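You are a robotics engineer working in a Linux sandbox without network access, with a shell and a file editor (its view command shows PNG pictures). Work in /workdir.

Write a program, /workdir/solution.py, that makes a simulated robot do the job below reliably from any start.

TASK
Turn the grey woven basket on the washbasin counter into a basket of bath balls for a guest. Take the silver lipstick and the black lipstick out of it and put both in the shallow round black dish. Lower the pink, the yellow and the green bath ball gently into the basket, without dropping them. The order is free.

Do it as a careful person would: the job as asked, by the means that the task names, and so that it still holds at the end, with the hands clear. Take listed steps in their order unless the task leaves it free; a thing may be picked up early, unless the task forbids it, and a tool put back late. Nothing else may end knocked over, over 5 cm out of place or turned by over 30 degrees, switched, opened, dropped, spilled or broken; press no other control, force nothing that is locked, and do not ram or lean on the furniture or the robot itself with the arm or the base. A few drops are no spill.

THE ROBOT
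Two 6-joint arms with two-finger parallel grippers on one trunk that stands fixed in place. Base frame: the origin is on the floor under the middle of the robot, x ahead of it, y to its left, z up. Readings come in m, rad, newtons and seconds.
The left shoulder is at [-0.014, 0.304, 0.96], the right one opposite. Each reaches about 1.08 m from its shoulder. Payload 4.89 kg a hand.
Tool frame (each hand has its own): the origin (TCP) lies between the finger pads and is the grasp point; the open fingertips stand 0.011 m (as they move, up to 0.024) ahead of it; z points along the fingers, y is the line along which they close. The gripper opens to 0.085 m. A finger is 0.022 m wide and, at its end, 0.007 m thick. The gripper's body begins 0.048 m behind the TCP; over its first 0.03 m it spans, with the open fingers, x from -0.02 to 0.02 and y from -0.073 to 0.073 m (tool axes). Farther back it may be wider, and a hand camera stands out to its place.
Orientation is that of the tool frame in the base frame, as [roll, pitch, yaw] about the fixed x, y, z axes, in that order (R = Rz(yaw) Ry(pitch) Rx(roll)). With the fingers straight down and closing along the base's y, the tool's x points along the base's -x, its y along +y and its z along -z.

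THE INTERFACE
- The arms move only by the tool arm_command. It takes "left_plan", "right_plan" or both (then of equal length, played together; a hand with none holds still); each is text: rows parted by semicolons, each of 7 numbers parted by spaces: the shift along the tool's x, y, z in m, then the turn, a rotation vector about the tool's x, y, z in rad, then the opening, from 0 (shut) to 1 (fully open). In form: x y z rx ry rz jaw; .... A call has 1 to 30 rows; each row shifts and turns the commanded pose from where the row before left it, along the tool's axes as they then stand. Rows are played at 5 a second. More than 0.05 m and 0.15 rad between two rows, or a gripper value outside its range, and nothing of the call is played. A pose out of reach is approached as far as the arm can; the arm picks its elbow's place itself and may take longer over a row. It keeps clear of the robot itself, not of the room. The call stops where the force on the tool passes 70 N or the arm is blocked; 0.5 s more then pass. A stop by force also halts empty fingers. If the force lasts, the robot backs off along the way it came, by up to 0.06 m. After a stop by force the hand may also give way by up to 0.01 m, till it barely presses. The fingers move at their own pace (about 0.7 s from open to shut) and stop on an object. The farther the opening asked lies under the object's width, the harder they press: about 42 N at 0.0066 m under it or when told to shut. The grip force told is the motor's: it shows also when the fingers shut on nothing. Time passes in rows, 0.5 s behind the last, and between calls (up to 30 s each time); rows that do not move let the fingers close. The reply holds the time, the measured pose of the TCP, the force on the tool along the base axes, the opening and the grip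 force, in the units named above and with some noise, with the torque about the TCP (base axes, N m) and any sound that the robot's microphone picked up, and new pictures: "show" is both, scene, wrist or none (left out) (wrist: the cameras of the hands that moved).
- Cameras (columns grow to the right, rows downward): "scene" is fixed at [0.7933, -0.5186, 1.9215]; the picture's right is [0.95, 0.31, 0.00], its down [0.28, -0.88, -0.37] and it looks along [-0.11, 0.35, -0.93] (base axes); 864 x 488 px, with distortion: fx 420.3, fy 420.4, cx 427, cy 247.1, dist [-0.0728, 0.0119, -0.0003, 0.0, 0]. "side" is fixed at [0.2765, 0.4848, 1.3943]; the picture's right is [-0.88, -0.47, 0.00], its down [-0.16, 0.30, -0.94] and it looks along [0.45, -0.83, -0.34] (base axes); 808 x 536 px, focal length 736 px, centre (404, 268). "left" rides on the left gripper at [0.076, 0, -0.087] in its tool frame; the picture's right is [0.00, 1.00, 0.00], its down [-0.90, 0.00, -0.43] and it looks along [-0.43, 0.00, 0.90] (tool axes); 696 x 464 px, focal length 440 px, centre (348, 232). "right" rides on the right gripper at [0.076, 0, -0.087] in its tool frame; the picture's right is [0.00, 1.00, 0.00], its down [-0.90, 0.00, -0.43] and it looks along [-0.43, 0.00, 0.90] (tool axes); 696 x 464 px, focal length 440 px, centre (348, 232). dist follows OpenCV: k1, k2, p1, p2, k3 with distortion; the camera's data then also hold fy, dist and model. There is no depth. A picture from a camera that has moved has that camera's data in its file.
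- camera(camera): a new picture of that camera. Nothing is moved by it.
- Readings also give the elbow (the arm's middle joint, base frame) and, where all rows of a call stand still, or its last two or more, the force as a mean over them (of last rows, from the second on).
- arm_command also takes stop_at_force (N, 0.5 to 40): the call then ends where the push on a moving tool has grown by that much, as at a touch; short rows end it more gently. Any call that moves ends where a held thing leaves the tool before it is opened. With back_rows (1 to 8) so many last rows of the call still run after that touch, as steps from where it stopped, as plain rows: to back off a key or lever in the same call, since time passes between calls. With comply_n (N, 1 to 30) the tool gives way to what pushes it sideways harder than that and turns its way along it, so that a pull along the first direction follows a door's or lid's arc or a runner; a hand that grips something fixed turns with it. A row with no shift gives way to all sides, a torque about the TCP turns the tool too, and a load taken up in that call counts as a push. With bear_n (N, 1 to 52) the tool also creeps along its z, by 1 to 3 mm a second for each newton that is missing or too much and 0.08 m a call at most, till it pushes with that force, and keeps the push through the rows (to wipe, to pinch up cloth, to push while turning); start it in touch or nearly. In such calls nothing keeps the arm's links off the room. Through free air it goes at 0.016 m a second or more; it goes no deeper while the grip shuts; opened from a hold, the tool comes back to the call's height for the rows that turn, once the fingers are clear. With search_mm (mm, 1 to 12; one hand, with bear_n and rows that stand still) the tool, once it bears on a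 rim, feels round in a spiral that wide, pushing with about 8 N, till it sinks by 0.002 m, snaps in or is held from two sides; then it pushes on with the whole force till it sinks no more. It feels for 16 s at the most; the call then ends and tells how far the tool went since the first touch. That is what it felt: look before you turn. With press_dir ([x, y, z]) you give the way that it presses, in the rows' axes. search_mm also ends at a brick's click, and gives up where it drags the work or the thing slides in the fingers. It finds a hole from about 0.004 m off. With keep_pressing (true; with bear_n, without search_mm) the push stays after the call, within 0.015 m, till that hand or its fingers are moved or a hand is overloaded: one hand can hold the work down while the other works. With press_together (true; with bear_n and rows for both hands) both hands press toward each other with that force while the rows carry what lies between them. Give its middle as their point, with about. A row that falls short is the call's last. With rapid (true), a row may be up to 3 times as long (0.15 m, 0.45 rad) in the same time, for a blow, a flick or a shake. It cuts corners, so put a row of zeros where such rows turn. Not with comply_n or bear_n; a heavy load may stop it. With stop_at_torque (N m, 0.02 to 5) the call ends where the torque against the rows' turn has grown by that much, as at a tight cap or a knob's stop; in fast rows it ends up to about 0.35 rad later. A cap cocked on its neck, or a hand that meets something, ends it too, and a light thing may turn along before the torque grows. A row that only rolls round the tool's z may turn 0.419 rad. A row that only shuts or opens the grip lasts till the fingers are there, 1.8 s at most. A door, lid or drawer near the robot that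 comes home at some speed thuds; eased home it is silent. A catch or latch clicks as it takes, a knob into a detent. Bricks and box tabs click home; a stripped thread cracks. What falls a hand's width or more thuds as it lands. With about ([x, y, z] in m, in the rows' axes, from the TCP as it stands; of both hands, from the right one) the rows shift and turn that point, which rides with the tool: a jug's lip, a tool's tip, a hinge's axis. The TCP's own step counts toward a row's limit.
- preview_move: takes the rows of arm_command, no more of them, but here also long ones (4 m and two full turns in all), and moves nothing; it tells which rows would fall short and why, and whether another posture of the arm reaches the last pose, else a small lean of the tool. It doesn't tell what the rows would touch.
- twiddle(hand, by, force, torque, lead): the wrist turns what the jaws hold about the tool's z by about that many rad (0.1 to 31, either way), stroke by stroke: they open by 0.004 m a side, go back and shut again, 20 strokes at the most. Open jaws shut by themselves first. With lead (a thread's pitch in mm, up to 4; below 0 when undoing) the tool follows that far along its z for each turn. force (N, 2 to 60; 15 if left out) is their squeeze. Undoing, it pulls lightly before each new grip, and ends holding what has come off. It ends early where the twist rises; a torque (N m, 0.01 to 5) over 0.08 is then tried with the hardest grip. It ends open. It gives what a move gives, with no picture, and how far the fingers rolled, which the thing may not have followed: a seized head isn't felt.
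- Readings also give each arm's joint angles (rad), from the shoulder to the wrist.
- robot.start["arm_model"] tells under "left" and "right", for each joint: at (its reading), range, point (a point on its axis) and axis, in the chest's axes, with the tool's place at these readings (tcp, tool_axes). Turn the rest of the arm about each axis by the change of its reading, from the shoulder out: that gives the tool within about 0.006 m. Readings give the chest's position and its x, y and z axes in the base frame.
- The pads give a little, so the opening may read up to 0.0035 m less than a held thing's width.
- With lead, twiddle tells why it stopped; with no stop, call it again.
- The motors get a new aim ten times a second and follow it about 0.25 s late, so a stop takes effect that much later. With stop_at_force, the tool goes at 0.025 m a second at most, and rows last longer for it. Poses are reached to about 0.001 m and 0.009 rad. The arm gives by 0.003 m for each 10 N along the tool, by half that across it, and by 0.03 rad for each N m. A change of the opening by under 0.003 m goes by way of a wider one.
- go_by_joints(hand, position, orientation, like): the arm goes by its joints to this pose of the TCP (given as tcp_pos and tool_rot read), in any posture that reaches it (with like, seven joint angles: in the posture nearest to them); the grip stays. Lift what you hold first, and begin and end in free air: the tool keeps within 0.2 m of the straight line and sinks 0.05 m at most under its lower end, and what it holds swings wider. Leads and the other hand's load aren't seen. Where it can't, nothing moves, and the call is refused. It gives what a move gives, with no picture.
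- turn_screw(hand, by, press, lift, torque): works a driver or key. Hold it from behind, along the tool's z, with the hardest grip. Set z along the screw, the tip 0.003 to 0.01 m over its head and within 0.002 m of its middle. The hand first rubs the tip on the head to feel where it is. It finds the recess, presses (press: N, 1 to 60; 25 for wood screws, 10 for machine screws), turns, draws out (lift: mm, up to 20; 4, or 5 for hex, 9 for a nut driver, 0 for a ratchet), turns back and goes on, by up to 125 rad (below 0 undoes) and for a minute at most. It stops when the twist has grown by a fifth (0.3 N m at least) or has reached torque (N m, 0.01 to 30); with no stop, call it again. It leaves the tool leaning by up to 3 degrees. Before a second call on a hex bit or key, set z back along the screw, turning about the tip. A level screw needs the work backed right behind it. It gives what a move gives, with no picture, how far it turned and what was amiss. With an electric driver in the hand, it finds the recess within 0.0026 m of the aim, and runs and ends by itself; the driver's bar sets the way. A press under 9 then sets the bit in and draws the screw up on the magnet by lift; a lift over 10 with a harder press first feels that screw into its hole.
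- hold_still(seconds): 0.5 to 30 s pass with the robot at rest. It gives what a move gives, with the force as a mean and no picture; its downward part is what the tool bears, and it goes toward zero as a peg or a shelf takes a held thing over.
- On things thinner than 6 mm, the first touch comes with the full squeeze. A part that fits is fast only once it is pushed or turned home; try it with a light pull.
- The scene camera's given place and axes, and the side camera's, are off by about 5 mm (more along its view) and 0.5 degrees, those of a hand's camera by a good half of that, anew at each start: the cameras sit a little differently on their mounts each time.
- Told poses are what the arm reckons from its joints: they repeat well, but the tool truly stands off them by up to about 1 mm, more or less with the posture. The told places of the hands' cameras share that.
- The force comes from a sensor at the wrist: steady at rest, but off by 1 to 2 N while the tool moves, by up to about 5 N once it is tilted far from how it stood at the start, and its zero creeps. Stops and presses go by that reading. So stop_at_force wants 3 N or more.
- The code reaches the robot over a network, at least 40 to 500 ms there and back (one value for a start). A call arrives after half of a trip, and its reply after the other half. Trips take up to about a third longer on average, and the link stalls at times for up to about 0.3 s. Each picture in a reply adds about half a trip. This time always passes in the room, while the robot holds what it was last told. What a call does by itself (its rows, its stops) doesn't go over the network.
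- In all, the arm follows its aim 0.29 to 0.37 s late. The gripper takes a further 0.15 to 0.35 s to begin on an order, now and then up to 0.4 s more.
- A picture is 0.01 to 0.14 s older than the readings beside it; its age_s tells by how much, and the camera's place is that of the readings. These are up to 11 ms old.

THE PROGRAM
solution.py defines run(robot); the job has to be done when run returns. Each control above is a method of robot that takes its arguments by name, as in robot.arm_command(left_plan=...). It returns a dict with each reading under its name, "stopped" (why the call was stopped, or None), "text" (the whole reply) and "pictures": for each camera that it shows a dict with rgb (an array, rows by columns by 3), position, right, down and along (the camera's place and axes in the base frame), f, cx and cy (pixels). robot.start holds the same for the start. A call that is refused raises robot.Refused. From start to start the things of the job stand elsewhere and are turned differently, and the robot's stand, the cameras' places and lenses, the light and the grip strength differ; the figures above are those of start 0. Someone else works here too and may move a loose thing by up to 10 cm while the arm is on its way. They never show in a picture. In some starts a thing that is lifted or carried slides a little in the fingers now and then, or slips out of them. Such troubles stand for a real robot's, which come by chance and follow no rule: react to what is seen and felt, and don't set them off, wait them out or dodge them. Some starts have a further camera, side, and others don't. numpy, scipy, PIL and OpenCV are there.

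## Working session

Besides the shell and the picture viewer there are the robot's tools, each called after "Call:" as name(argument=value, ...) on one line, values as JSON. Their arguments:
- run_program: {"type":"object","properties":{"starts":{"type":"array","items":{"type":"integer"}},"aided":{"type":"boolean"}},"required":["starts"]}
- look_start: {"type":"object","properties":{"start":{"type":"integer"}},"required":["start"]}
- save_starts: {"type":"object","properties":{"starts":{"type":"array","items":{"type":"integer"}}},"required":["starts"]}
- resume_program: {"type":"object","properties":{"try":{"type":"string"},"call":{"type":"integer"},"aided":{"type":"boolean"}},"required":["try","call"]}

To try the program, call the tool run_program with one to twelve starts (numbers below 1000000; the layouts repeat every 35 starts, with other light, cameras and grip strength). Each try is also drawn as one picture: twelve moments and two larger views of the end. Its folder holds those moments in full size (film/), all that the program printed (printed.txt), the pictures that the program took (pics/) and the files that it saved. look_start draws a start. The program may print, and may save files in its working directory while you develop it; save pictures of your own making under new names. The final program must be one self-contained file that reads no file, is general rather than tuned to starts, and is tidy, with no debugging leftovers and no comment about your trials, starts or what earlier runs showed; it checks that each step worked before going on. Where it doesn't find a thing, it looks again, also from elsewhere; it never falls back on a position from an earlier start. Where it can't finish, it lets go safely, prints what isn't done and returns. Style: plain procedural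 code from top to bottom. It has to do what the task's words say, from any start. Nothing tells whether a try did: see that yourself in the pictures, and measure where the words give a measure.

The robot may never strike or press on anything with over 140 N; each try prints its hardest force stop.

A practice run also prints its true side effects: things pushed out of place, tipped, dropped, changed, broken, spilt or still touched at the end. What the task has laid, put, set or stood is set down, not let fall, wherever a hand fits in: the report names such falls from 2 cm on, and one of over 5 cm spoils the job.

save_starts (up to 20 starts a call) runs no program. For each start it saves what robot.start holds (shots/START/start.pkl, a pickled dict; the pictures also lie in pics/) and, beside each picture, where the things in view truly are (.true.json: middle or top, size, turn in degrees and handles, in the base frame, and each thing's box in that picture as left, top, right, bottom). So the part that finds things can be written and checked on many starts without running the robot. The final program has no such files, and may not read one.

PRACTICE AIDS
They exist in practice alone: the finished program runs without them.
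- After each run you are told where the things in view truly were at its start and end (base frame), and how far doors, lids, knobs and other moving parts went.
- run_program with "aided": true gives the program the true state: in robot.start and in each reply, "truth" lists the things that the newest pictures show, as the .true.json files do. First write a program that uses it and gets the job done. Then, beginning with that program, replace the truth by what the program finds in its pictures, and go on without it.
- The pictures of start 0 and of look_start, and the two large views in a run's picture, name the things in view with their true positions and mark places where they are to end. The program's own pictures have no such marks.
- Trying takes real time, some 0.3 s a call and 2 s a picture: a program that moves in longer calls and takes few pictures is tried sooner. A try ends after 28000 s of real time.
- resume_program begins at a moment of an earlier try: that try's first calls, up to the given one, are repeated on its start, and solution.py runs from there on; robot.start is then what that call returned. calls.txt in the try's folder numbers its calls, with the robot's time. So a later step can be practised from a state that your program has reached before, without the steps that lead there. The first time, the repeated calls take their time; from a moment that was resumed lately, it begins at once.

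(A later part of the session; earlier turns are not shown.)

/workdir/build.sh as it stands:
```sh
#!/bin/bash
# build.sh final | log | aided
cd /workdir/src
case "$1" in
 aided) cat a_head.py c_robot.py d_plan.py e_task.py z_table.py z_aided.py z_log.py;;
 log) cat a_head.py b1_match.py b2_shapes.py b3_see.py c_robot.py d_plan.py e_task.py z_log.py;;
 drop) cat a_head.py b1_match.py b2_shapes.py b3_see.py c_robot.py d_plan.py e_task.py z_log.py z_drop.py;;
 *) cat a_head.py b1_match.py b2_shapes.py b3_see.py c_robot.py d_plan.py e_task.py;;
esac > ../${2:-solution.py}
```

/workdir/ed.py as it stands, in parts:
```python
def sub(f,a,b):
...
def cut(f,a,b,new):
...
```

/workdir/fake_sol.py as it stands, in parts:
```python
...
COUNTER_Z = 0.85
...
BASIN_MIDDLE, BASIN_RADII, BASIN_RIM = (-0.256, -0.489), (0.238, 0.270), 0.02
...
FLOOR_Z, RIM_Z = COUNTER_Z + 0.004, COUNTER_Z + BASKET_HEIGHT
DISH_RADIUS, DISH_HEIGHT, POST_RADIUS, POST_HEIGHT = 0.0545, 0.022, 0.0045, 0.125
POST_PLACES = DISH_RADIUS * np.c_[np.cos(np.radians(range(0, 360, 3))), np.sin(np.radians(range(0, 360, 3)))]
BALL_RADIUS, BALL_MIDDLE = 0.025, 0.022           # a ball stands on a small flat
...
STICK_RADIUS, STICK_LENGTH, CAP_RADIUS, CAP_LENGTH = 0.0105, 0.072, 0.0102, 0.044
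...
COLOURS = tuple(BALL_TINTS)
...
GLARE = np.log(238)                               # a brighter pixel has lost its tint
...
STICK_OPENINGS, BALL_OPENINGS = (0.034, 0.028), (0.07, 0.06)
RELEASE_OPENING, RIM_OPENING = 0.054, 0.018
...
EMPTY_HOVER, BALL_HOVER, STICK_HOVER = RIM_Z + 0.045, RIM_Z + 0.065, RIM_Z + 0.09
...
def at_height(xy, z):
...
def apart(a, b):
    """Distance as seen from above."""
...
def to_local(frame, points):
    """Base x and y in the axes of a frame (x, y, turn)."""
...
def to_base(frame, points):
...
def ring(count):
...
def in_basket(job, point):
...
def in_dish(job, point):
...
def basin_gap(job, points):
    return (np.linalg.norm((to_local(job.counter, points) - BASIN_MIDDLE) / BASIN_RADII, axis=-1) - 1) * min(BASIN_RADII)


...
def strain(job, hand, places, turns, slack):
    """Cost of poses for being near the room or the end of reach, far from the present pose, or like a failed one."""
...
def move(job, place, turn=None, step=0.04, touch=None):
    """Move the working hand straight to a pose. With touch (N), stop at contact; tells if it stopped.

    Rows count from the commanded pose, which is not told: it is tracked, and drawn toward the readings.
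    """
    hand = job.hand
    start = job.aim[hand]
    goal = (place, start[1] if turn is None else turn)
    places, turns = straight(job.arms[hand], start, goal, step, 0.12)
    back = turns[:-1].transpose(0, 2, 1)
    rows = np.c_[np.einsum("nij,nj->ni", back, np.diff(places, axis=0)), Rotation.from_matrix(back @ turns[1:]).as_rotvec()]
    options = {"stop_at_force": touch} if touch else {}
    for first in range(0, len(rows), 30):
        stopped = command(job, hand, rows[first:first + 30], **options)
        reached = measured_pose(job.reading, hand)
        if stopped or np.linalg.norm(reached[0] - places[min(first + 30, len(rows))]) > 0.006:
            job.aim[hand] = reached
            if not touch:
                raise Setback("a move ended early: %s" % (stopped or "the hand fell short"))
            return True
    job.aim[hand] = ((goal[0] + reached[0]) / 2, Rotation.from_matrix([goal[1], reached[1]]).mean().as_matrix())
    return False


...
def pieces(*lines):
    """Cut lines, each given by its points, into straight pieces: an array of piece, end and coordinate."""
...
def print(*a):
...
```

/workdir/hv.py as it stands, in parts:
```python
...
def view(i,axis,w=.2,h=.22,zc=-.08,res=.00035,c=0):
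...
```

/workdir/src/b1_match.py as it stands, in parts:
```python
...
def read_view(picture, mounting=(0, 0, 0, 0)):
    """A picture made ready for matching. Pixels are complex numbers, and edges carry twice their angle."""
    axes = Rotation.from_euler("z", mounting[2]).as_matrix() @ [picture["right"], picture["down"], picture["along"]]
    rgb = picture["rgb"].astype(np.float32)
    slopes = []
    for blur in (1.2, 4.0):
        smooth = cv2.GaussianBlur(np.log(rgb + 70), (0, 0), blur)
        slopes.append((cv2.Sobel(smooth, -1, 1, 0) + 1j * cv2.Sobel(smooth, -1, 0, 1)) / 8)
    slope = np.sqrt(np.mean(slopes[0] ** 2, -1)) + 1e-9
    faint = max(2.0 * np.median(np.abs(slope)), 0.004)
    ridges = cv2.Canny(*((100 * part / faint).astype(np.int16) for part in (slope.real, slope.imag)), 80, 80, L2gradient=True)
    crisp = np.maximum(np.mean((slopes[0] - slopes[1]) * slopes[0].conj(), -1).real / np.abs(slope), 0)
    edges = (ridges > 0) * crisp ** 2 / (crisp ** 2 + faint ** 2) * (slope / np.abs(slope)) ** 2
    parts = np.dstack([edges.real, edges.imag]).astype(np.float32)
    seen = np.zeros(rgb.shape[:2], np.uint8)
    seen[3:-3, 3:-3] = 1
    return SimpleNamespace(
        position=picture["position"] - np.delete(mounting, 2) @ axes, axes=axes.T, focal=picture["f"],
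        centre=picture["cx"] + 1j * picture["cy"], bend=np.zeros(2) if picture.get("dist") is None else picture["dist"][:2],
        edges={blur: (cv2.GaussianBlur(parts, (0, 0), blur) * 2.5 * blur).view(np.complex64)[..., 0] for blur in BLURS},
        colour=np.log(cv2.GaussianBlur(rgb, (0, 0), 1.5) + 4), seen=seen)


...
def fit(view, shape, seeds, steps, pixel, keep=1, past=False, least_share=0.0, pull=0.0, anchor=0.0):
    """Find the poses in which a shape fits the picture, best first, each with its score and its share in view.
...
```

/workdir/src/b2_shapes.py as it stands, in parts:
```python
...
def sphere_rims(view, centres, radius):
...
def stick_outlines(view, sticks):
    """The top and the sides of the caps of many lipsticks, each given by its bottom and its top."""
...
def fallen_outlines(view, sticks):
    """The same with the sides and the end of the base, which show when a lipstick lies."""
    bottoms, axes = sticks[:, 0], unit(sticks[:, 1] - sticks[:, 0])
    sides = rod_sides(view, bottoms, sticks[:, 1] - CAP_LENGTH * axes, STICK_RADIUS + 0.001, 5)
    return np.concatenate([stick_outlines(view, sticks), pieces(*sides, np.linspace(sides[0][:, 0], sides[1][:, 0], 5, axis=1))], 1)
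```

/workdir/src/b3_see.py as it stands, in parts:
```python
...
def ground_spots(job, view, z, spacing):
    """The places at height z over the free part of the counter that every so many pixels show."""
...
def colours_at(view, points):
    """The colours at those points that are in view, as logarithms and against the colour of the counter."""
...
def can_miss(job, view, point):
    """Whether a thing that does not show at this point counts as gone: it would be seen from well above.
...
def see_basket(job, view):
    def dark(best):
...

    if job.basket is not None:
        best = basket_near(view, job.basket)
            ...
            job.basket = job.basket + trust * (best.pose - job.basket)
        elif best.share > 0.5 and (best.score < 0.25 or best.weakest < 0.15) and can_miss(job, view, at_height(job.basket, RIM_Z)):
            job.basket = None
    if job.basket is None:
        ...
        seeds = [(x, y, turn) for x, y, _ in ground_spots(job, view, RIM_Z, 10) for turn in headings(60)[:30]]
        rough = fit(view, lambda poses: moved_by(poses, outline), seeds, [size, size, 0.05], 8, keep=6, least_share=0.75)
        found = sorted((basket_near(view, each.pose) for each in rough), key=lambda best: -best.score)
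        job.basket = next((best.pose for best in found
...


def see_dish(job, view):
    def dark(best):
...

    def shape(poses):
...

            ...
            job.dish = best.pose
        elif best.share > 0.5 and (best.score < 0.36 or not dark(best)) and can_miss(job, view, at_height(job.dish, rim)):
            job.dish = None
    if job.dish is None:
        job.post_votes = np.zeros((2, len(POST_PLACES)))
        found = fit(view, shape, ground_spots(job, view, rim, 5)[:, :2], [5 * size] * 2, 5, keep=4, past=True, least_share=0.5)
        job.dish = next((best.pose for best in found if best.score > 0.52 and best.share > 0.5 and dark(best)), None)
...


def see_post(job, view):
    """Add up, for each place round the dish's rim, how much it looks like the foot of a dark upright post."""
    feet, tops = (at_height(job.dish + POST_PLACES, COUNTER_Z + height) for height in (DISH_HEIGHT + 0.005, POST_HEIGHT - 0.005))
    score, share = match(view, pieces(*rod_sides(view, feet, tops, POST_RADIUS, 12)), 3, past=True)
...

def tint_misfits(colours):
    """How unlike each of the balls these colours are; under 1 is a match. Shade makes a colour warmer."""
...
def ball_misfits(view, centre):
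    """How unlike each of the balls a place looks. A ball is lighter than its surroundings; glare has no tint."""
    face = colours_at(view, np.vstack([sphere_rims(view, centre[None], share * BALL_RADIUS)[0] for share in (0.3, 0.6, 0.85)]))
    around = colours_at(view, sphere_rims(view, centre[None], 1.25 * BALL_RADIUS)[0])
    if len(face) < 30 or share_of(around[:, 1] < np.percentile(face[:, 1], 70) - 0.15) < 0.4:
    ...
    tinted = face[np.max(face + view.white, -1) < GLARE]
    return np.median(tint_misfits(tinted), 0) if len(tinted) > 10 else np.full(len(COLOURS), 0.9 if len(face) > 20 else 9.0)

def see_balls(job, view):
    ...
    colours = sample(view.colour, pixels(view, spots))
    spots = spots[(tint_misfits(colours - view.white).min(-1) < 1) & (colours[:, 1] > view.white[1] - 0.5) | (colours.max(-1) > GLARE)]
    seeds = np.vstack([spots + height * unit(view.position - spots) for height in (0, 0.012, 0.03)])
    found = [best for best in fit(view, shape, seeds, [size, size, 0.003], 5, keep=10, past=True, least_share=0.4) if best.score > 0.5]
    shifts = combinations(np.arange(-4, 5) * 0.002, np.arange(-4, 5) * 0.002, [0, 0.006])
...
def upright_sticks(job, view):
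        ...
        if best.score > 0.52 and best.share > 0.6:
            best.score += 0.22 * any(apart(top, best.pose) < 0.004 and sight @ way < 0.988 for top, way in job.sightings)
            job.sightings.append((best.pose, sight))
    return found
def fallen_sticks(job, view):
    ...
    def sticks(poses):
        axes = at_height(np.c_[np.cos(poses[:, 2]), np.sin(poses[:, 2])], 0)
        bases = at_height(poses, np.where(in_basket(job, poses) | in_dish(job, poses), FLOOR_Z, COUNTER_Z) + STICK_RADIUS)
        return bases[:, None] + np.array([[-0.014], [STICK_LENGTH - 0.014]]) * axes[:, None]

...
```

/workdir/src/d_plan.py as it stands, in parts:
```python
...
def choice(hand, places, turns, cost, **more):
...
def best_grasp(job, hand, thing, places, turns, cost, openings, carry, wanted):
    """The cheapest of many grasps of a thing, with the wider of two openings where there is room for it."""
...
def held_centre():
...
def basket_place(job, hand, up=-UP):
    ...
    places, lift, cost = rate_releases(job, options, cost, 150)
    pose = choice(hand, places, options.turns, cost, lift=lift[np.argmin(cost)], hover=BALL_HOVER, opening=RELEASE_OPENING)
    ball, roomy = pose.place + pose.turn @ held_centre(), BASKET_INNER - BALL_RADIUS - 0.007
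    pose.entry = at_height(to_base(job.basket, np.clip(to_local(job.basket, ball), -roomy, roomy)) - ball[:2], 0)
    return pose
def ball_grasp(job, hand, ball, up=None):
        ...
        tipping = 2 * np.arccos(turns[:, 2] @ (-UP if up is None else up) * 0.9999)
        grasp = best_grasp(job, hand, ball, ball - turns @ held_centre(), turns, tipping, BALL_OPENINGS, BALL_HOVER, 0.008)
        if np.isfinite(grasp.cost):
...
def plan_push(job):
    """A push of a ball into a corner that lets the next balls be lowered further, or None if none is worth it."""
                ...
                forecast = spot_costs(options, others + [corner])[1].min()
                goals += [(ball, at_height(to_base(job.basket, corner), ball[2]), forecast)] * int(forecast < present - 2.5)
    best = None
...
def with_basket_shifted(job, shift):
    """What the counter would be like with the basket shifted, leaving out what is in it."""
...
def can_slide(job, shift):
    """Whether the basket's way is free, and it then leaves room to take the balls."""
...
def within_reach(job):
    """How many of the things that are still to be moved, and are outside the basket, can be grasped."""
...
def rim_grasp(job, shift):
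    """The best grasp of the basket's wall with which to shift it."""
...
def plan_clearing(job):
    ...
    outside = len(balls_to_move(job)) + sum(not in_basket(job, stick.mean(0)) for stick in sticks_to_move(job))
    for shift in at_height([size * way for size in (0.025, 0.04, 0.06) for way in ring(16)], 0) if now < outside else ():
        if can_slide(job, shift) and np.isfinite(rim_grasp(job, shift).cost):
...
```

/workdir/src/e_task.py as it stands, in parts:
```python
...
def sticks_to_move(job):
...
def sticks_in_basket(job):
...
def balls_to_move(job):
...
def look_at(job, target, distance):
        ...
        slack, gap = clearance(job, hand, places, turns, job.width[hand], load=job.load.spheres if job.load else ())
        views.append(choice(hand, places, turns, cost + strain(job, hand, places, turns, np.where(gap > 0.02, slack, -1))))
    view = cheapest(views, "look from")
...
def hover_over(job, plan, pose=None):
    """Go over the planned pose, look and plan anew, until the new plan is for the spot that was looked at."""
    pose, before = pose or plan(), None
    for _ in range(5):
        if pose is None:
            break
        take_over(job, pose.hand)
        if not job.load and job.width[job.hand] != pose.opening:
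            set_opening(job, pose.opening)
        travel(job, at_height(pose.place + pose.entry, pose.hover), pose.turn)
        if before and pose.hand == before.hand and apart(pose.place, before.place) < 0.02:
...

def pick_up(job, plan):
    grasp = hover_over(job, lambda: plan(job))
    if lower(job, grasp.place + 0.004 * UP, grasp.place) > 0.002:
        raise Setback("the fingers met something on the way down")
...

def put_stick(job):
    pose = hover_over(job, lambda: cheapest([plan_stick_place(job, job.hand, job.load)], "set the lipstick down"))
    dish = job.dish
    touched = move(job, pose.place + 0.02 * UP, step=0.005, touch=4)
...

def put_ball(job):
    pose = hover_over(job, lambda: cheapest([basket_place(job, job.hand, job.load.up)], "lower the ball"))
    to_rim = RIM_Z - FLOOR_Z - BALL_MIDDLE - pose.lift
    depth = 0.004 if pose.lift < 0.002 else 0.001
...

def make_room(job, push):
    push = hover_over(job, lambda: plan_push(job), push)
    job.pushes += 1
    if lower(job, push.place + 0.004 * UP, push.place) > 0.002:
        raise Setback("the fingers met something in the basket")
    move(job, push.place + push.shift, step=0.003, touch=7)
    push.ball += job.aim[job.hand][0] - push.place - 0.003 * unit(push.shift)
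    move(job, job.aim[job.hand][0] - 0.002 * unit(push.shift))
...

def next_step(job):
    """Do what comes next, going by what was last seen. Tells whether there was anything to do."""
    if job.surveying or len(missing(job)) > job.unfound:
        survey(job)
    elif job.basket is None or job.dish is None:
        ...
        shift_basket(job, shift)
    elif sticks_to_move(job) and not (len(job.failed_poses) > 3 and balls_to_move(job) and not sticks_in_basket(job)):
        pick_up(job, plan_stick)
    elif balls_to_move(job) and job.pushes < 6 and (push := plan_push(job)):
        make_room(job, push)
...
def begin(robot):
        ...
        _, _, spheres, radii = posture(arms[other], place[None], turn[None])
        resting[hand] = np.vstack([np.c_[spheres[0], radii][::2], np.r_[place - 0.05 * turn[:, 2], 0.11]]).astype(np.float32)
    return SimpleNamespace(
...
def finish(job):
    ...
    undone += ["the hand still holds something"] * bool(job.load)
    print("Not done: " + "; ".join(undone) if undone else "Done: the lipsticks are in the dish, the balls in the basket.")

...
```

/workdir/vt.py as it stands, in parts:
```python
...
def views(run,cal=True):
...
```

```bash
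cd /workdir && cat > /tmp/e1.py <<'EOF'
from ed import *
sub('b1_match.py','''    ridges = cv2.Canny(*((100 * part / faint).astype(np.int16) for part in (slope.real, slope.imag)), 80, 80, L2gradient=True)
''','''    across, down = ((100 * part / faint).astype(np.int16) for part in (slope.real, slope.imag))
    ridges = cv2.Canny(across, down, 80, 80, L2gradient=True)
''')
sub('b1_match.py','''picture["cy"], bend=''','''picture["cy"],
        bend=''')
sub('b2_shapes.py','''    return np.concatenate([stick_outlines(view, sticks), pieces(*sides, np.linspace(sides[0][:, 0], sides[1][:, 0], 5, axis=1))], 1)''',
'''    end = np.linspace(sides[0][:, 0], sides[1][:, 0], 5, axis=1)
    return np.concatenate([stick_outlines(view, sticks), pieces(*sides, end)], 1)''')
sub('b3_see.py','''        elif best.share > 0.5 and (best.score < 0.25 or best.weakest < 0.15) and can_miss(job, view, at_height(job.basket, RIM_Z)):
            job.basket = None''','''        elif best.share > 0.5 and can_miss(job, view, at_height(job.basket, RIM_Z)):
            if best.score < 0.25 or best.weakest < 0.15:
                job.basket = None''')
sub('b3_see.py','''seeds, [size, size, 0.05], 8, keep=6, least_share=0.75)''','''seeds, [size, size, 0.05], 8,
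                    keep=6, least_share=0.75)''')
sub('b3_see.py','''        elif best.share > 0.5 and (best.score < 0.36 or not dark(best)) and can_miss(job, view, at_height(job.dish, rim)):
            job.dish = None''','''        elif best.share > 0.5 and can_miss(job, view, at_height(job.dish, rim)):
            if best.score < 0.36 or not dark(best):
                job.dish = None''')
sub('b3_see.py','''        found = fit(view, shape, ground_spots(job, view, rim, 5)[:, :2], [5 * size] * 2, 5, keep=4, past=True, least_share=0.5)''',
'''        seeds = ground_spots(job, view, rim, 5)[:, :2]
        found = fit(view, shape, seeds, [5 * size] * 2, 5, keep=4, past=True, least_share=0.5)''')
sub('b3_see.py','''    feet, tops = (at_height(job.dish + POST_PLACES, COUNTER_Z + height) for height in (DISH_HEIGHT + 0.005, POST_HEIGHT - 0.005))''',
'''    feet = at_height(job.dish + POST_PLACES, COUNTER_Z + DISH_HEIGHT + 0.005)
    tops = at_height(feet, COUNTER_Z + POST_HEIGHT - 0.005)''')
sub('b3_see.py','''    face = colours_at(view, np.vstack([sphere_rims(view, centre[None], share * BALL_RADIUS)[0] for share in (0.3, 0.6, 0.85)]))
    around = colours_at(view, sphere_rims(view, centre[None], 1.25 * BALL_RADIUS)[0])''','''    rings = [sphere_rims(view, centre[None], share * BALL_RADIUS)[0] for share in (0.3, 0.6, 0.85, 1.25)]
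    face, around = colours_at(view, np.vstack(rings[:3])), colours_at(view, rings[3])''')
sub('b3_see.py','''    return np.median(tint_misfits(tinted), 0) if len(tinted) > 10 else np.full(len(COLOURS), 0.9 if len(face) > 20 else 9.0)''',
'''    if len(tinted) > 10:
        return np.median(tint_misfits(tinted), 0)
    return np.full(len(COLOURS), 0.9 if len(face) > 20 else 9.0)''')
sub('b3_see.py','''    spots = spots[(tint_misfits(colours - view.white).min(-1) < 1) & (colours[:, 1] > view.white[1] - 0.5) | (colours.max(-1) > GLARE)]''',
'''    tinted = (tint_misfits(colours - view.white).min(-1) < 1) & (colours[:, 1] > view.white[1] - 0.5)
    spots = spots[tinted | (colours.max(-1) > GLARE)]''')
sub('b3_see.py','''    found = [best for best in fit(view, shape, seeds, [size, size, 0.003], 5, keep=10, past=True, least_share=0.4) if best.score > 0.5]''',
'''    found = fit(view, shape, seeds, [size, size, 0.003], 5, keep=10, past=True, least_share=0.4)
    found = [best for best in found if best.score > 0.5]''')
sub('b3_see.py','''            best.score += 0.22 * any(apart(top, best.pose) < 0.004 and sight @ way < 0.988 for top, way in job.sightings)
''','''            if any(apart(top, best.pose) < 0.004 and sight @ way < 0.988 for top, way in job.sightings):
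                best.score += 0.22
''')
sub('b3_see.py','''        bases = at_height(poses, np.where(in_basket(job, poses) | in_dish(job, poses), FLOOR_Z, COUNTER_Z) + STICK_RADIUS)
''','''        ground = np.where(in_basket(job, poses) | in_dish(job, poses), FLOOR_Z, COUNTER_Z)
        bases = at_height(poses, ground + STICK_RADIUS)
''')
sub('c_robot.py','''    return (np.linalg.norm((to_local(job.counter, points) - BASIN_MIDDLE) / BASIN_RADII, axis=-1) - 1) * min(BASIN_RADII)''',
'''    scaled = (to_local(job.counter, points) - BASIN_MIDDLE) / BASIN_RADII
    return (np.linalg.norm(scaled, axis=-1) - 1) * min(BASIN_RADII)''')
sub('c_robot.py','''    rows = np.c_[np.einsum("nij,nj->ni", back, np.diff(places, axis=0)), Rotation.from_matrix(back @ turns[1:]).as_rotvec()]''',
'''    shifts = np.einsum("nij,nj->ni", back, np.diff(places, axis=0))
    rows = np.c_[shifts, Rotation.from_matrix(back @ turns[1:]).as_rotvec()]''')
sub('d_plan.py','''lift=lift[np.argmin(cost)], hover=BALL_HOVER, opening=RELEASE_OPENING)
''','''hover=BALL_HOVER, opening=RELEASE_OPENING)
    pose.lift = lift[np.argmin(cost)]
''')
sub('d_plan.py','''        grasp = best_grasp(job, hand, ball, ball - turns @ held_centre(), turns, tipping, BALL_OPENINGS, BALL_HOVER, 0.008)''',
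'''        places = ball - turns @ held_centre()
        grasp = best_grasp(job, hand, ball, places, turns, tipping, BALL_OPENINGS, BALL_HOVER, 0.008)''')
sub('d_plan.py','''                goals += [(ball, at_height(to_base(job.basket, corner), ball[2]), forecast)] * int(forecast < present - 2.5)''',
'''                if forecast < present - 2.5:
                    goals.append((ball, at_height(to_base(job.basket, corner), ball[2]), forecast))''')
cut('d_plan.py','''    for shift in at_height([size * way''',None,'''    if now == outside:
        return None
    for shift in at_height([size * way for size in (0.025, 0.04, 0.06) for way in ring(16)], 0):
        if can_slide(job, shift) and np.isfinite(rim_grasp(job, shift).cost):
            if within_reach(with_basket_shifted(job, shift)) > now:
                return shift
    return None
''')
sub('e_task.py','''        views.append(choice(hand, places, turns, cost + strain(job, hand, places, turns, np.where(gap > 0.02, slack, -1))))''',
'''        slack[gap <= 0.02] = -1
        views.append(choice(hand, places, turns, cost + strain(job, hand, places, turns, slack)))''')
sub('e_task.py','''        resting[hand] = np.vstack([np.c_[spheres[0], radii][::2], np.r_[place - 0.05 * turn[:, 2], 0.11]]).astype(np.float32)''',
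'''        gripper = np.r_[place - 0.05 * turn[:, 2], 0.11]
        resting[hand] = np.vstack([np.c_[spheres[0], radii][::2], gripper]).astype(np.float32)''')
sub('e_task.py','''    print("Not done: " + "; ".join(undone) if undone else "Done: the lipsticks are in the dish, the balls in the basket.")''',
'''    if undone:
        print("Not done:", "; ".join(undone))
    else:
        print("Done: the lipsticks are in the dish, the balls in the basket.")''')
sub('e_task.py','''    """Go over the planned pose, look and plan anew, until the new plan is for the spot that was looked at."""
    pose, before = pose or plan(), None
    for _ in range(5):
        if pose is None:
            break
''','''    """Go over the planned pose, look and plan anew, until the new plan is for the spot that was looked at.

    Returns that pose, or None if the look shows that there is nothing to do.
    """
    pose, before = pose or plan(), None
    for _ in range(5):
        if pose is None:
            return None
''')
sub('e_task.py','''def make_room(job, push):
    push = hover_over(job, lambda: plan_push(job), push)
    job.pushes += 1
''','''def make_room(job, push):
    """Push a ball in the basket toward a corner, and look where it has come to lie."""
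    job.pushes += 1
    push = hover_over(job, lambda: plan_push(job), push)
    if push is None:
        return
''')
sub('e_task.py','job.pushes < 6','job.pushes < 8')
sub('e_task.py','''def pick_up(job, plan):
''','''def pick_up(job, plan):
    """Grip a thing and lift it. A ball that reads narrow is held above its middle, and is gripped anew."""
''')
sub('e_task.py','''def put_stick(job):
''','''def put_stick(job):
    """Lower the lipstick until it touches, and let go only if that is at the height planned."""
''')
sub('e_task.py','''def put_ball(job):
''','''def put_ball(job):
    """Lower the ball into the basket as far as the fingers fit, and let go only if it is near the floor."""
''')
sub('e_task.py','''def next_step(job):
    """Do what comes next, going by what was last seen. Tells whether there was anything to do."""
''','''def next_step(job):
    """Do what comes next, going by what was last seen. Tells whether there was anything to do."""
    balls_first = len(job.failed_poses) > 3 and balls_to_move(job) and not sticks_in_basket(job)
''')
sub('e_task.py','''    elif sticks_to_move(job) and not (len(job.failed_poses) > 3 and balls_to_move(job) and not sticks_in_basket(job)):''','''    elif sticks_to_move(job) and not balls_first:''')
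EOF
PYTHONPATH=. python /tmp/e1.py; awk 'length>120 {print FILENAME":"FNR}' src/[a-e]*.py; ./build.sh aided fake_sol.py; timeout 300 python fake.py 0 4; ./build.sh log
```

```text
0 cpu 20 sim 168 {'right'} falls [0, 0, 0, 7, 11] [] Done: the lipsticks are in the dish, the balls in the basket.
4 cpu 24 sim 196 {'right'} falls [0, 0, 0, 7, 10] [] Done: the lipsticks are in the dish, the balls in the basket.
```

Call:
run_program(starts=[60,61,62,64,65,66,67,69,52], aided=true)

```text
start 60: the program ran to its end; ended at 342 s after 150 calls; force stops 0; side effects: felt basket was pushed out of place; picture: runs/018_start60/film.png
truly, at the start (base frame, m): lipstick middle [0.829, -0.29, 0.887], turned -34.0 degrees; ring dish middle [0.92, -0.437, 0.912], turned -135.0 degrees; lipstick middle [0.82, -0.343, 0.887], turned -34.0 degrees; bath fizzer middle [0.778, -0.141, 0.874], turned -135.0 degrees; woven basket middle [0.804, -0.299, 0.894], turned -44.0 degrees; bath fizzer middle [0.741, -0.204, 0.874], turned -59.0 degrees; bath fizzer middle [0.665, -0.264, 0.874], turned 12.0 degrees; basin tap lever middle [0.707, -0.698, 0.953], turned to -0.0 degrees (shut 0.0, open 25.0); basin tap heat collar middle [0.72, -0.711, 0.936], turned to 0.0 degrees (shut 45.0, open -45.0)
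truly, at the end (base frame, m): lipstick middle [0.911, -0.42, 0.888], turned -134.0 degrees; ring dish middle [0.92, -0.437, 0.912], turned -135.0 degrees; lipstick middle [0.902, -0.446, 0.888], turned -69.0 degrees; bath fizzer middle [0.835, -0.371, 0.878], turned -154.0 degrees; woven basket middle [0.841, -0.342, 0.894], turned -45.0 degrees; bath fizzer middle [0.837, -0.315, 0.878], turned -66.0 degrees; bath fizzer middle [0.882, -0.347, 0.878], turned -84.0 degrees; basin tap lever middle [0.707, -0.698, 0.953], turned to -0.0 degrees (shut 0.0, open 25.0); basin tap heat collar middle [0.72, -0.711, 0.936], turned to 0.0 degrees (shut 45.0, open -45.0)
truly, parts that move: basin tap lever turns from 0 (shut) to 25 (open) degrees: -0 at the start, -0 to -0 on the way, -0 at the end; basin tap heat collar turns from 45 (shut) to -45 (open) degrees: 0 at the start, 0 to 0 on the way, 0 at the end; spray trigger turns from 0 (shut) to 22 (open) degrees: -0 at the start, -0 to -0 on the way, -0 at the end; soap dispenser pump slides from 0 (shut) to 14 (open) mm: -0 at the start, -0 to -0 on the way, -0 at the end
Setback: the things are not where they were
Setback: the things are not where they were
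Done: the lipsticks are in the dish, the balls in the basket.

start 61: the program ran to its end; ended at 248 s after 129 calls; force stops 0; side effects: none; picture: runs/018_start61/film.png
truly, at the start (base frame, m): lipstick middle [0.793, -0.337, 0.887], turned -120.0 degrees; ring dish middle [0.905, -0.4, 0.912], turned -34.0 degrees; lipstick middle [0.74, -0.332, 0.887], turned -120.0 degrees; bath fizzer middle [0.794, -0.133, 0.874], turned -76.0 degrees; woven basket middle [0.782, -0.312, 0.894], turned -130.0 degrees; bath fizzer middle [0.714, -0.177, 0.874], turned -135.0 degrees; bath fizzer middle [0.66, -0.247, 0.874], turned -33.0 degrees
truly, at the end (base frame, m): lipstick middle [0.906, -0.38, 0.888], turned -120.0 degrees; ring dish middle [0.905, -0.4, 0.912], turned -34.0 degrees; lipstick middle [0.882, -0.401, 0.888], turned -122.0 degrees; bath fizzer middle [0.787, -0.341, 0.887], turned -158.0 degrees; woven basket middle [0.779, -0.311, 0.894], turned -131.0 degrees; bath fizzer middle [0.778, -0.285, 0.878], turned -96.0 degrees; bath fizzer middle [0.738, -0.32, 0.878], turned 10.0 degrees
truly, parts that move: spray trigger turns from 0 (shut) to 22 (open) degrees: -0 at the start, -0 to -0 on the way, -0 at the end; soap dispenser pump slides from 0 (shut) to 14 (open) mm: -0 at the start, -0 to -0 on the way, -0 at the end
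Done: the lipsticks are in the dish, the balls in the basket.

start 62: the program ran to its end; ended at 266 s after 129 calls; force stops 0; side effects: none; picture: runs/018_start62/film.png
truly, at the start (base frame, m): lipstick middle [0.817, -0.363, 0.887], turned -131.0 degrees; ring dish middle [0.905, -0.456, 0.912], turned -26.0 degrees; lipstick middle [0.766, -0.348, 0.887], turned -131.0 degrees; bath fizzer middle [0.82, -0.165, 0.874], turned -89.0 degrees; woven basket middle [0.811, -0.337, 0.894], turned -141.0 degrees; bath fizzer middle [0.763, -0.231, 0.874], turned -118.0 degrees; bath fizzer middle [0.67, -0.24, 0.874], turned -53.0 degrees; room spray bottle middle [0.875, -0.121, 1.179], turned 155.0 degrees; spray trigger middle [0.886, -0.096, 1.238], turned to -0.0 degrees (shut 0.0, open 22.0)
truly, at the end (base frame, m): lipstick middle [0.888, -0.447, 0.888], turned -176.0 degrees; ring dish middle [0.905, -0.456, 0.912], turned -26.0 degrees; lipstick middle [0.904, -0.477, 0.888], turned 151.0 degrees; bath fizzer middle [0.804, -0.311, 0.887], turned -20.0 degrees; woven basket middle [0.811, -0.338, 0.894], turned -141.0 degrees; bath fizzer middle [0.805, -0.367, 0.878], turned -164.0 degrees; bath fizzer middle [0.854, -0.335, 0.878], turned -41.0 degrees; room spray bottle middle [0.875, -0.121, 1.179], turned 155.0 degrees; spray trigger middle [0.886, -0.096, 1.238], turned to -0.0 degrees (shut 0.0, open 22.0)
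truly, parts that move: spray trigger turns from 0 (shut) to 22 (open) degrees: -0 at the start, -0 to -0 on the way, -0 at the end; soap dispenser pump slides from 0 (shut) to 14 (open) mm: -0 at the start, -0 to -0 on the way, -0 at the end; left vanity door turns from 0 (shut) to 88 (open) degrees: 0 at the start, 0 to 0 on the way, 0 at the end
Done: the lipsticks are in the dish, the balls in the basket.

start 64: the program ran to its end; ended at 274 s after 133 calls; force stops 0; side effects: none; picture: runs/018_start64/film.png
truly, at the start (base frame, m): lipstick middle [0.793, -0.372, 0.887], turned -125.0 degrees; ring dish middle [0.885, -0.473, 0.912], turned -135.0 degrees; bath fizzer middle [0.709, -0.138, 0.874], turned 85.0 degrees; woven basket middle [0.785, -0.346, 0.894], turned -135.0 degrees; bath fizzer middle [0.679, -0.212, 0.874], turned -135.0 degrees; bath fizzer middle [0.729, -0.261, 0.874], turned -64.0 degrees; spray trigger middle [0.815, -0.096, 1.238], turned to -0.0 degrees (shut 0.0, open 22.0); room spray bottle middle [0.804, -0.121, 1.179], turned 155.0 degrees
truly, at the end (base frame, m): lipstick middle [0.878, -0.453, 0.888], turned -180.0 degrees; ring dish middle [0.885, -0.473, 0.912], turned -135.0 degrees; lipstick middle [0.866, -0.483, 0.888], turned -70.0 degrees; bath fizzer middle [0.79, -0.367, 0.878], turned -25.0 degrees; woven basket middle [0.783, -0.346, 0.894], turned -135.0 degrees; bath fizzer middle [0.742, -0.352, 0.878], turned -141.0 degrees; bath fizzer middle [0.785, -0.316, 0.878], turned 4.0 degrees; spray trigger middle [0.815, -0.096, 1.238], turned to -0.0 degrees (shut 0.0, open 22.0); room spray bottle middle [0.804, -0.121, 1.179], turned 155.0 degrees
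truly, parts that move: spray trigger turns from 0 (shut) to 22 (open) degrees: -0 at the start, -0 to -0 on the way, -0 at the end; soap dispenser pump slides from 0 (shut) to 14 (open) mm: -0 at the start, -0 to -0 on the way, -0 at the end; first aid tin lid turns from 0 (shut) to 100 (open) degrees: -0 at the start, -0 to -0 on the way, -0 at the end
Done: the lipsticks are in the dish, the balls in the basket.

start 65: the program ran to its end; ended at 316 s after 150 calls; force stops 0; side effects: none; picture: runs/018_start65/film.png
truly, at the start (base frame, m): ring dish middle [0.92, -0.437, 0.912], turned -135.0 degrees; bath fizzer middle [0.763, -0.224, 0.874], turned -41.0 degrees; woven basket middle [0.82, -0.311, 0.894], turned -135.0 degrees; bath fizzer middle [0.714, -0.177, 0.874], turned -135.0 degrees; bath fizzer middle [0.644, -0.22, 0.874], turned -171.0 degrees
truly, at the end (base frame, m): lipstick middle [0.91, -0.418, 0.888], turned -125.0 degrees; ring dish middle [0.92, -0.437, 0.912], turned -135.0 degrees; lipstick middle [0.902, -0.449, 0.888], turned -60.0 degrees; bath fizzer middle [0.789, -0.309, 0.887], turned 103.0 degrees; woven basket middle [0.821, -0.319, 0.894], turned -135.0 degrees; bath fizzer middle [0.847, -0.308, 0.878], turned 95.0 degrees; bath fizzer middle [0.817, -0.358, 0.878], turned -167.0 degrees
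truly, parts that move: spray trigger turns from 0 (shut) to 22 (open) degrees: -0 at the start, -0 to -0 on the way, -0 at the end; soap dispenser pump slides from 0 (shut) to 14 (open) mm: -0 at the start, -0 to -0 on the way, -0 at the end; left vanity door turns from 0 (shut) to 88 (open) degrees: 0 at the start, 0 to 0 on the way, 0 at the end
Setback: the grip missed
Setback: the ball could not be lowered nearer than 21 mm to the basket's floor
Done: the lipsticks are in the dish, the balls in the basket.

start 66: the program ran to its end; ended at 366 s after 169 calls; force stops 0; side effects: none; picture: runs/018_start66/film.png
truly, at the start (base frame, m): lipstick middle [0.803, 0.027, 0.887], turned -63.0 degrees; ring dish middle [0.96, 0.041, 0.912], turned -90.0 degrees; lipstick middle [0.77, -0.014, 0.887], turned -63.0 degrees; bath fizzer middle [0.639, 0.162, 0.874], turned 60.0 degrees; woven basket middle [0.777, 0.032, 0.894], turned -73.0 degrees; bath fizzer middle [0.63, 0.08, 0.874], turned -90.0 degrees; bath fizzer middle [0.648, -0.006, 0.874], turned 143.0 degrees; room spray bottle middle [0.654, 0.233, 1.179], turned -160.0 degrees; scent refill box middle [0.715, 0.228, 1.169], turned -84.0 degrees; candle glass middle [0.648, 0.358, 1.117], turned -90.0 degrees; first aid tin lid middle [0.612, 0.468, 1.155], turned to -0.0 degrees (shut 0.0, open 100.0); first aid tin middle [0.612, 0.468, 1.111], turned -90.0 degrees; heater stop valve middle [0.638, 0.421, 1.378], turned to 90.0 degrees (shut 0.0, open 90.0); eucalyptus lotion bottle middle [0.715, 0.452, 1.159], turned -70.0 degrees; eucalyptus lotion bottle cap middle [0.715, 0.452, 1.237], turned -70.0 degrees; toothpaste box middle [0.634, 0.564, 1.13], turned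 -87.0 degrees
truly, at the end (base frame, m): lipstick middle [0.945, 0.041, 0.888], turned -63.0 degrees; ring dish middle [0.96, 0.04, 0.912], turned -89.0 degrees; lipstick middle [0.962, 0.064, 0.888], turned -32.0 degrees; bath fizzer middle [0.755, 0.01, 0.878], turned -33.0 degrees; woven basket middle [0.775, 0.03, 0.894], turned -74.0 degrees; bath fizzer middle [0.786, 0.06, 0.878], turned -97.0 degrees; bath fizzer middle [0.808, 0.004, 0.878], turned 144.0 degrees; scent refill box middle [0.715, 0.228, 1.169], turned -84.0 degrees; room spray bottle middle [0.654, 0.233, 1.179], turned -160.0 degrees; candle glass middle [0.648, 0.358, 1.117], turned -90.0 degrees; lipstick cap middle [0.945, 0.041, 0.905], turned -63.0 degrees; lipstick cap middle [0.962, 0.064, 0.905], turned -32.0 degrees; first aid tin lid middle [0.612, 0.468, 1.155], turned to -0.0 degrees (shut 0.0, open 100.0); first aid tin middle [0.612, 0.468, 1.111], turned -90.0 degrees; squeezed toothpaste tube middle [0.913, 0.162, 0.86], turned -90.0 degrees; toothbrush middle [1.025, 0.087, 0.946], turned -129.0 degrees
truly, parts that move: first aid tin lid turns from 0 (shut) to 100 (open) degrees: -0 at the start, -0 to -0 on the way, -0 at the end; heater stop valve turns from 0 (shut) to 90 (open) degrees: 90 at the start, 90 to 90 on the way, 90 at the end; soap dispenser pump slides from 0 (shut) to 14 (open) mm: -0 at the start, -0 to -0 on the way, -0 at the end
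Setback: a move ended early: the hand fell short
Setback: a move ended early: the hand fell short
Setback: a move ended early: the hand fell short
Setback: a move ended early: the hand fell short
Setback: a move ended early: the hand fell short
Setback: a move ended early: the hand fell short
Setback: a move ended early: the hand fell short
Setback: a move ended early: the hand fell short
Setback: a move ended early: the hand fell short
Setback: a move ended early: the hand fell short
Setback: a move ended early: the hand fell short
Setback: a move ended early: the hand fell short
Done: the lipsticks are in the dish, the balls in the basket.

start 67: the program ran to its end; ended at 260 s after 128 calls; force stops 0; side effects: none; picture: runs/018_start67/film.png
truly, at the start (base frame, m): lipstick middle [0.818, -0.356, 0.887], turned -118.0 degrees; ring dish middle [0.92, -0.437, 0.912], turned -135.0 degrees; lipstick middle [0.764, -0.353, 0.887], turned -118.0 degrees; bath fizzer middle [0.778, -0.141, 0.874], turned -135.0 degrees; woven basket middle [0.806, -0.332, 0.894], turned -128.0 degrees; bath fizzer middle [0.708, -0.167, 0.874], turned 145.0 degrees; bath fizzer middle [0.65, -0.233, 0.874], turned 107.0 degrees
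truly, at the end (base frame, m): lipstick middle [0.903, -0.425, 0.888], turned -174.0 degrees; ring dish middle [0.92, -0.437, 0.912], turned -135.0 degrees; lipstick middle [0.94, -0.429, 0.888], turned -31.0 degrees; bath fizzer middle [0.774, -0.323, 0.886], turned -1.0 degrees; woven basket middle [0.803, -0.331, 0.894], turned -129.0 degrees; bath fizzer middle [0.831, -0.324, 0.878], turned 96.0 degrees; bath fizzer middle [0.805, -0.369, 0.878], turned 67.0 degrees
truly, parts that move: spray trigger turns from 0 (shut) to 22 (open) degrees: -0 at the start, -0 to -0 on the way, -0 at the end; soap dispenser pump slides from 0 (shut) to 14 (open) mm: -0 at the start, -0 to -0 on the way, -0 at the end
Done: the lipsticks are in the dish, the balls in the basket.

start 69: the program ran to its end; ended at 367 s after 156 calls; force stops 0; side effects: none; picture: runs/018_start69/film.png
truly, at the start (base frame, m): lipstick middle [0.398, -0.824, 0.887], turned -170.0 degrees; ring dish middle [0.391, -0.96, 0.912], turned 180.0 degrees; lipstick middle [0.368, -0.78, 0.887], turned -170.0 degrees; bath fizzer middle [0.5, -0.65, 0.874], turned -180.0 degrees; woven basket middle [0.41, -0.8, 0.894], turned -180.0 degrees; bath fizzer middle [0.43, -0.677, 0.874], turned 162.0 degrees; bath fizzer middle [0.401, -0.592, 0.874], turned -78.0 degrees; room spray bottle middle [0.583, -0.654, 1.179], turned 110.0 degrees; spray trigger middle [0.608, -0.645, 1.238], turned to -0.0 degrees (shut 0.0, open 22.0); scent refill box middle [0.578, -0.715, 1.169], turned -174.0 degrees; candle glass middle [0.708, -0.648, 1.117], turned 180.0 degrees; lipstick cap middle [0.368, -0.78, 0.904], turned -170.0 degrees
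truly, at the end (base frame, m): lipstick middle [0.393, -0.94, 0.888], turned 140.0 degrees; ring dish middle [0.392, -0.96, 0.912], turned 180.0 degrees; lipstick middle [0.414, -0.96, 0.888], turned -60.0 degrees; bath fizzer middle [0.386, -0.827, 0.878], turned -110.0 degrees; woven basket middle [0.41, -0.802, 0.894], turned -180.0 degrees; bath fizzer middle [0.375, -0.777, 0.878], turned 159.0 degrees; bath fizzer middle [0.432, -0.785, 0.878], turned -114.0 degrees; room spray bottle middle [0.583, -0.654, 1.179], turned 110.0 degrees; spray trigger middle [0.608, -0.645, 1.238], turned to -0.0 degrees (shut 0.0, open 22.0); scent refill box middle [0.578, -0.715, 1.169], turned -174.0 degrees; candle glass middle [0.708, -0.648, 1.117], turned 180.0 degrees
truly, parts that move: spray trigger turns from 0 (shut) to 22 (open) degrees: -0 at the start, -0 to -0 on the way, -0 at the end; soap dispenser pump slides from 0 (shut) to 14 (open) mm: -0 at the start, -0 to -0 on the way, -0 at the end
Setback: the grip missed
Setback: the ball could not be lowered nearer than 20 mm to the basket's floor
Done: the lipsticks are in the dish, the balls in the basket.

start 52: the program ran to its end; ended at 318 s after 141 calls; force stops 0; side effects: none; picture: runs/018_start52/film.png
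truly, at the start (base frame, m): ring dish middle [0.92, -0.437, 0.912], turned -135.0 degrees; bath fizzer middle [0.868, -0.206, 0.874], turned -131.0 degrees; woven basket middle [0.825, -0.348, 0.894], turned -137.0 degrees; bath fizzer middle [0.755, -0.184, 0.874], turned -113.0 degrees; bath fizzer middle [0.689, -0.228, 0.874], turned -56.0 degrees
truly, at the end (base frame, m): lipstick middle [0.913, -0.416, 0.888], turned -128.0 degrees; ring dish middle [0.92, -0.437, 0.912], turned -135.0 degrees; lipstick middle [0.903, -0.449, 0.888], turned -73.0 degrees; bath fizzer middle [0.819, -0.324, 0.886], turned -49.0 degrees; woven basket middle [0.828, -0.351, 0.894], turned -138.0 degrees; bath fizzer middle [0.821, -0.379, 0.878], turned 155.0 degrees; bath fizzer middle [0.871, -0.347, 0.878], turned -48.0 degrees
truly, parts that move: spray trigger turns from 0 (shut) to 22 (open) degrees: -0 at the start, -0 to -0 on the way, -0 at the end; soap dispenser pump slides from 0 (shut) to 14 (open) mm: -0 at the start, -0 to -0 on the way, -0 at the end
Setback: the things are not where they were
Setback: the things are not where they were
Done: the lipsticks are in the dish, the balls in the basket.
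```

```bash
cd /workdir; ls; ls runs | tail -30; wc -l src/*
```

```text
bl.py
build.sh
cf.py
dbg1.py
e1.py
ed.py
ev.py
ex1.py
ex2.py
ex3.py
ex4.py
ex5.py
exlib.py
fake.py
fake_sol.py
feas.py
hv.py
lk.py
log.txt
ov.py
pads.py
pics
pl.py
replay.py
rp.py
runs
sb.py
shots
sl.py
solution.py
src
start0
t_ball.py
t_bk.py
t_cal.py
t_cal2.py
t_cnt.py
t_cnt2.py
t_dbg.py
t_fall.py
t_fp.py
t_fp2.py
t_geo.py
t_geo2.py
t_geo3.py
t_geo4.py
t_ik.py
t_lean.py
t_pad.py
t_post.py
t_prof.py
t_shift.py
t_st.py
tl.py
v
vt.py
014_start41
014_start42
014_start43
014_start44
014_start45
014_start46
014_start47
014_start48
014_start49
015_start50
015_start51
015_start53
015_start54
016_start54
016_start55
016_start56
016_start57
017_start56
017_start57
017_start58
017_start59
018_start52
018_start60
018_start61
018_start62
018_start64
018_start65
018_start66
018_start67
018_start69
  117 src/a_head.py
   96 src/b1_match.py
   73 src/b2_shapes.py
  325 src/b3_see.py
  317 src/c_robot.py
  388 src/d_plan.py
  313 src/e_task.py
   72 src/z_aided.py
   15 src/z_drop.py
   57 src/z_log.py
    3 src/z_table.py
 1776 total
```

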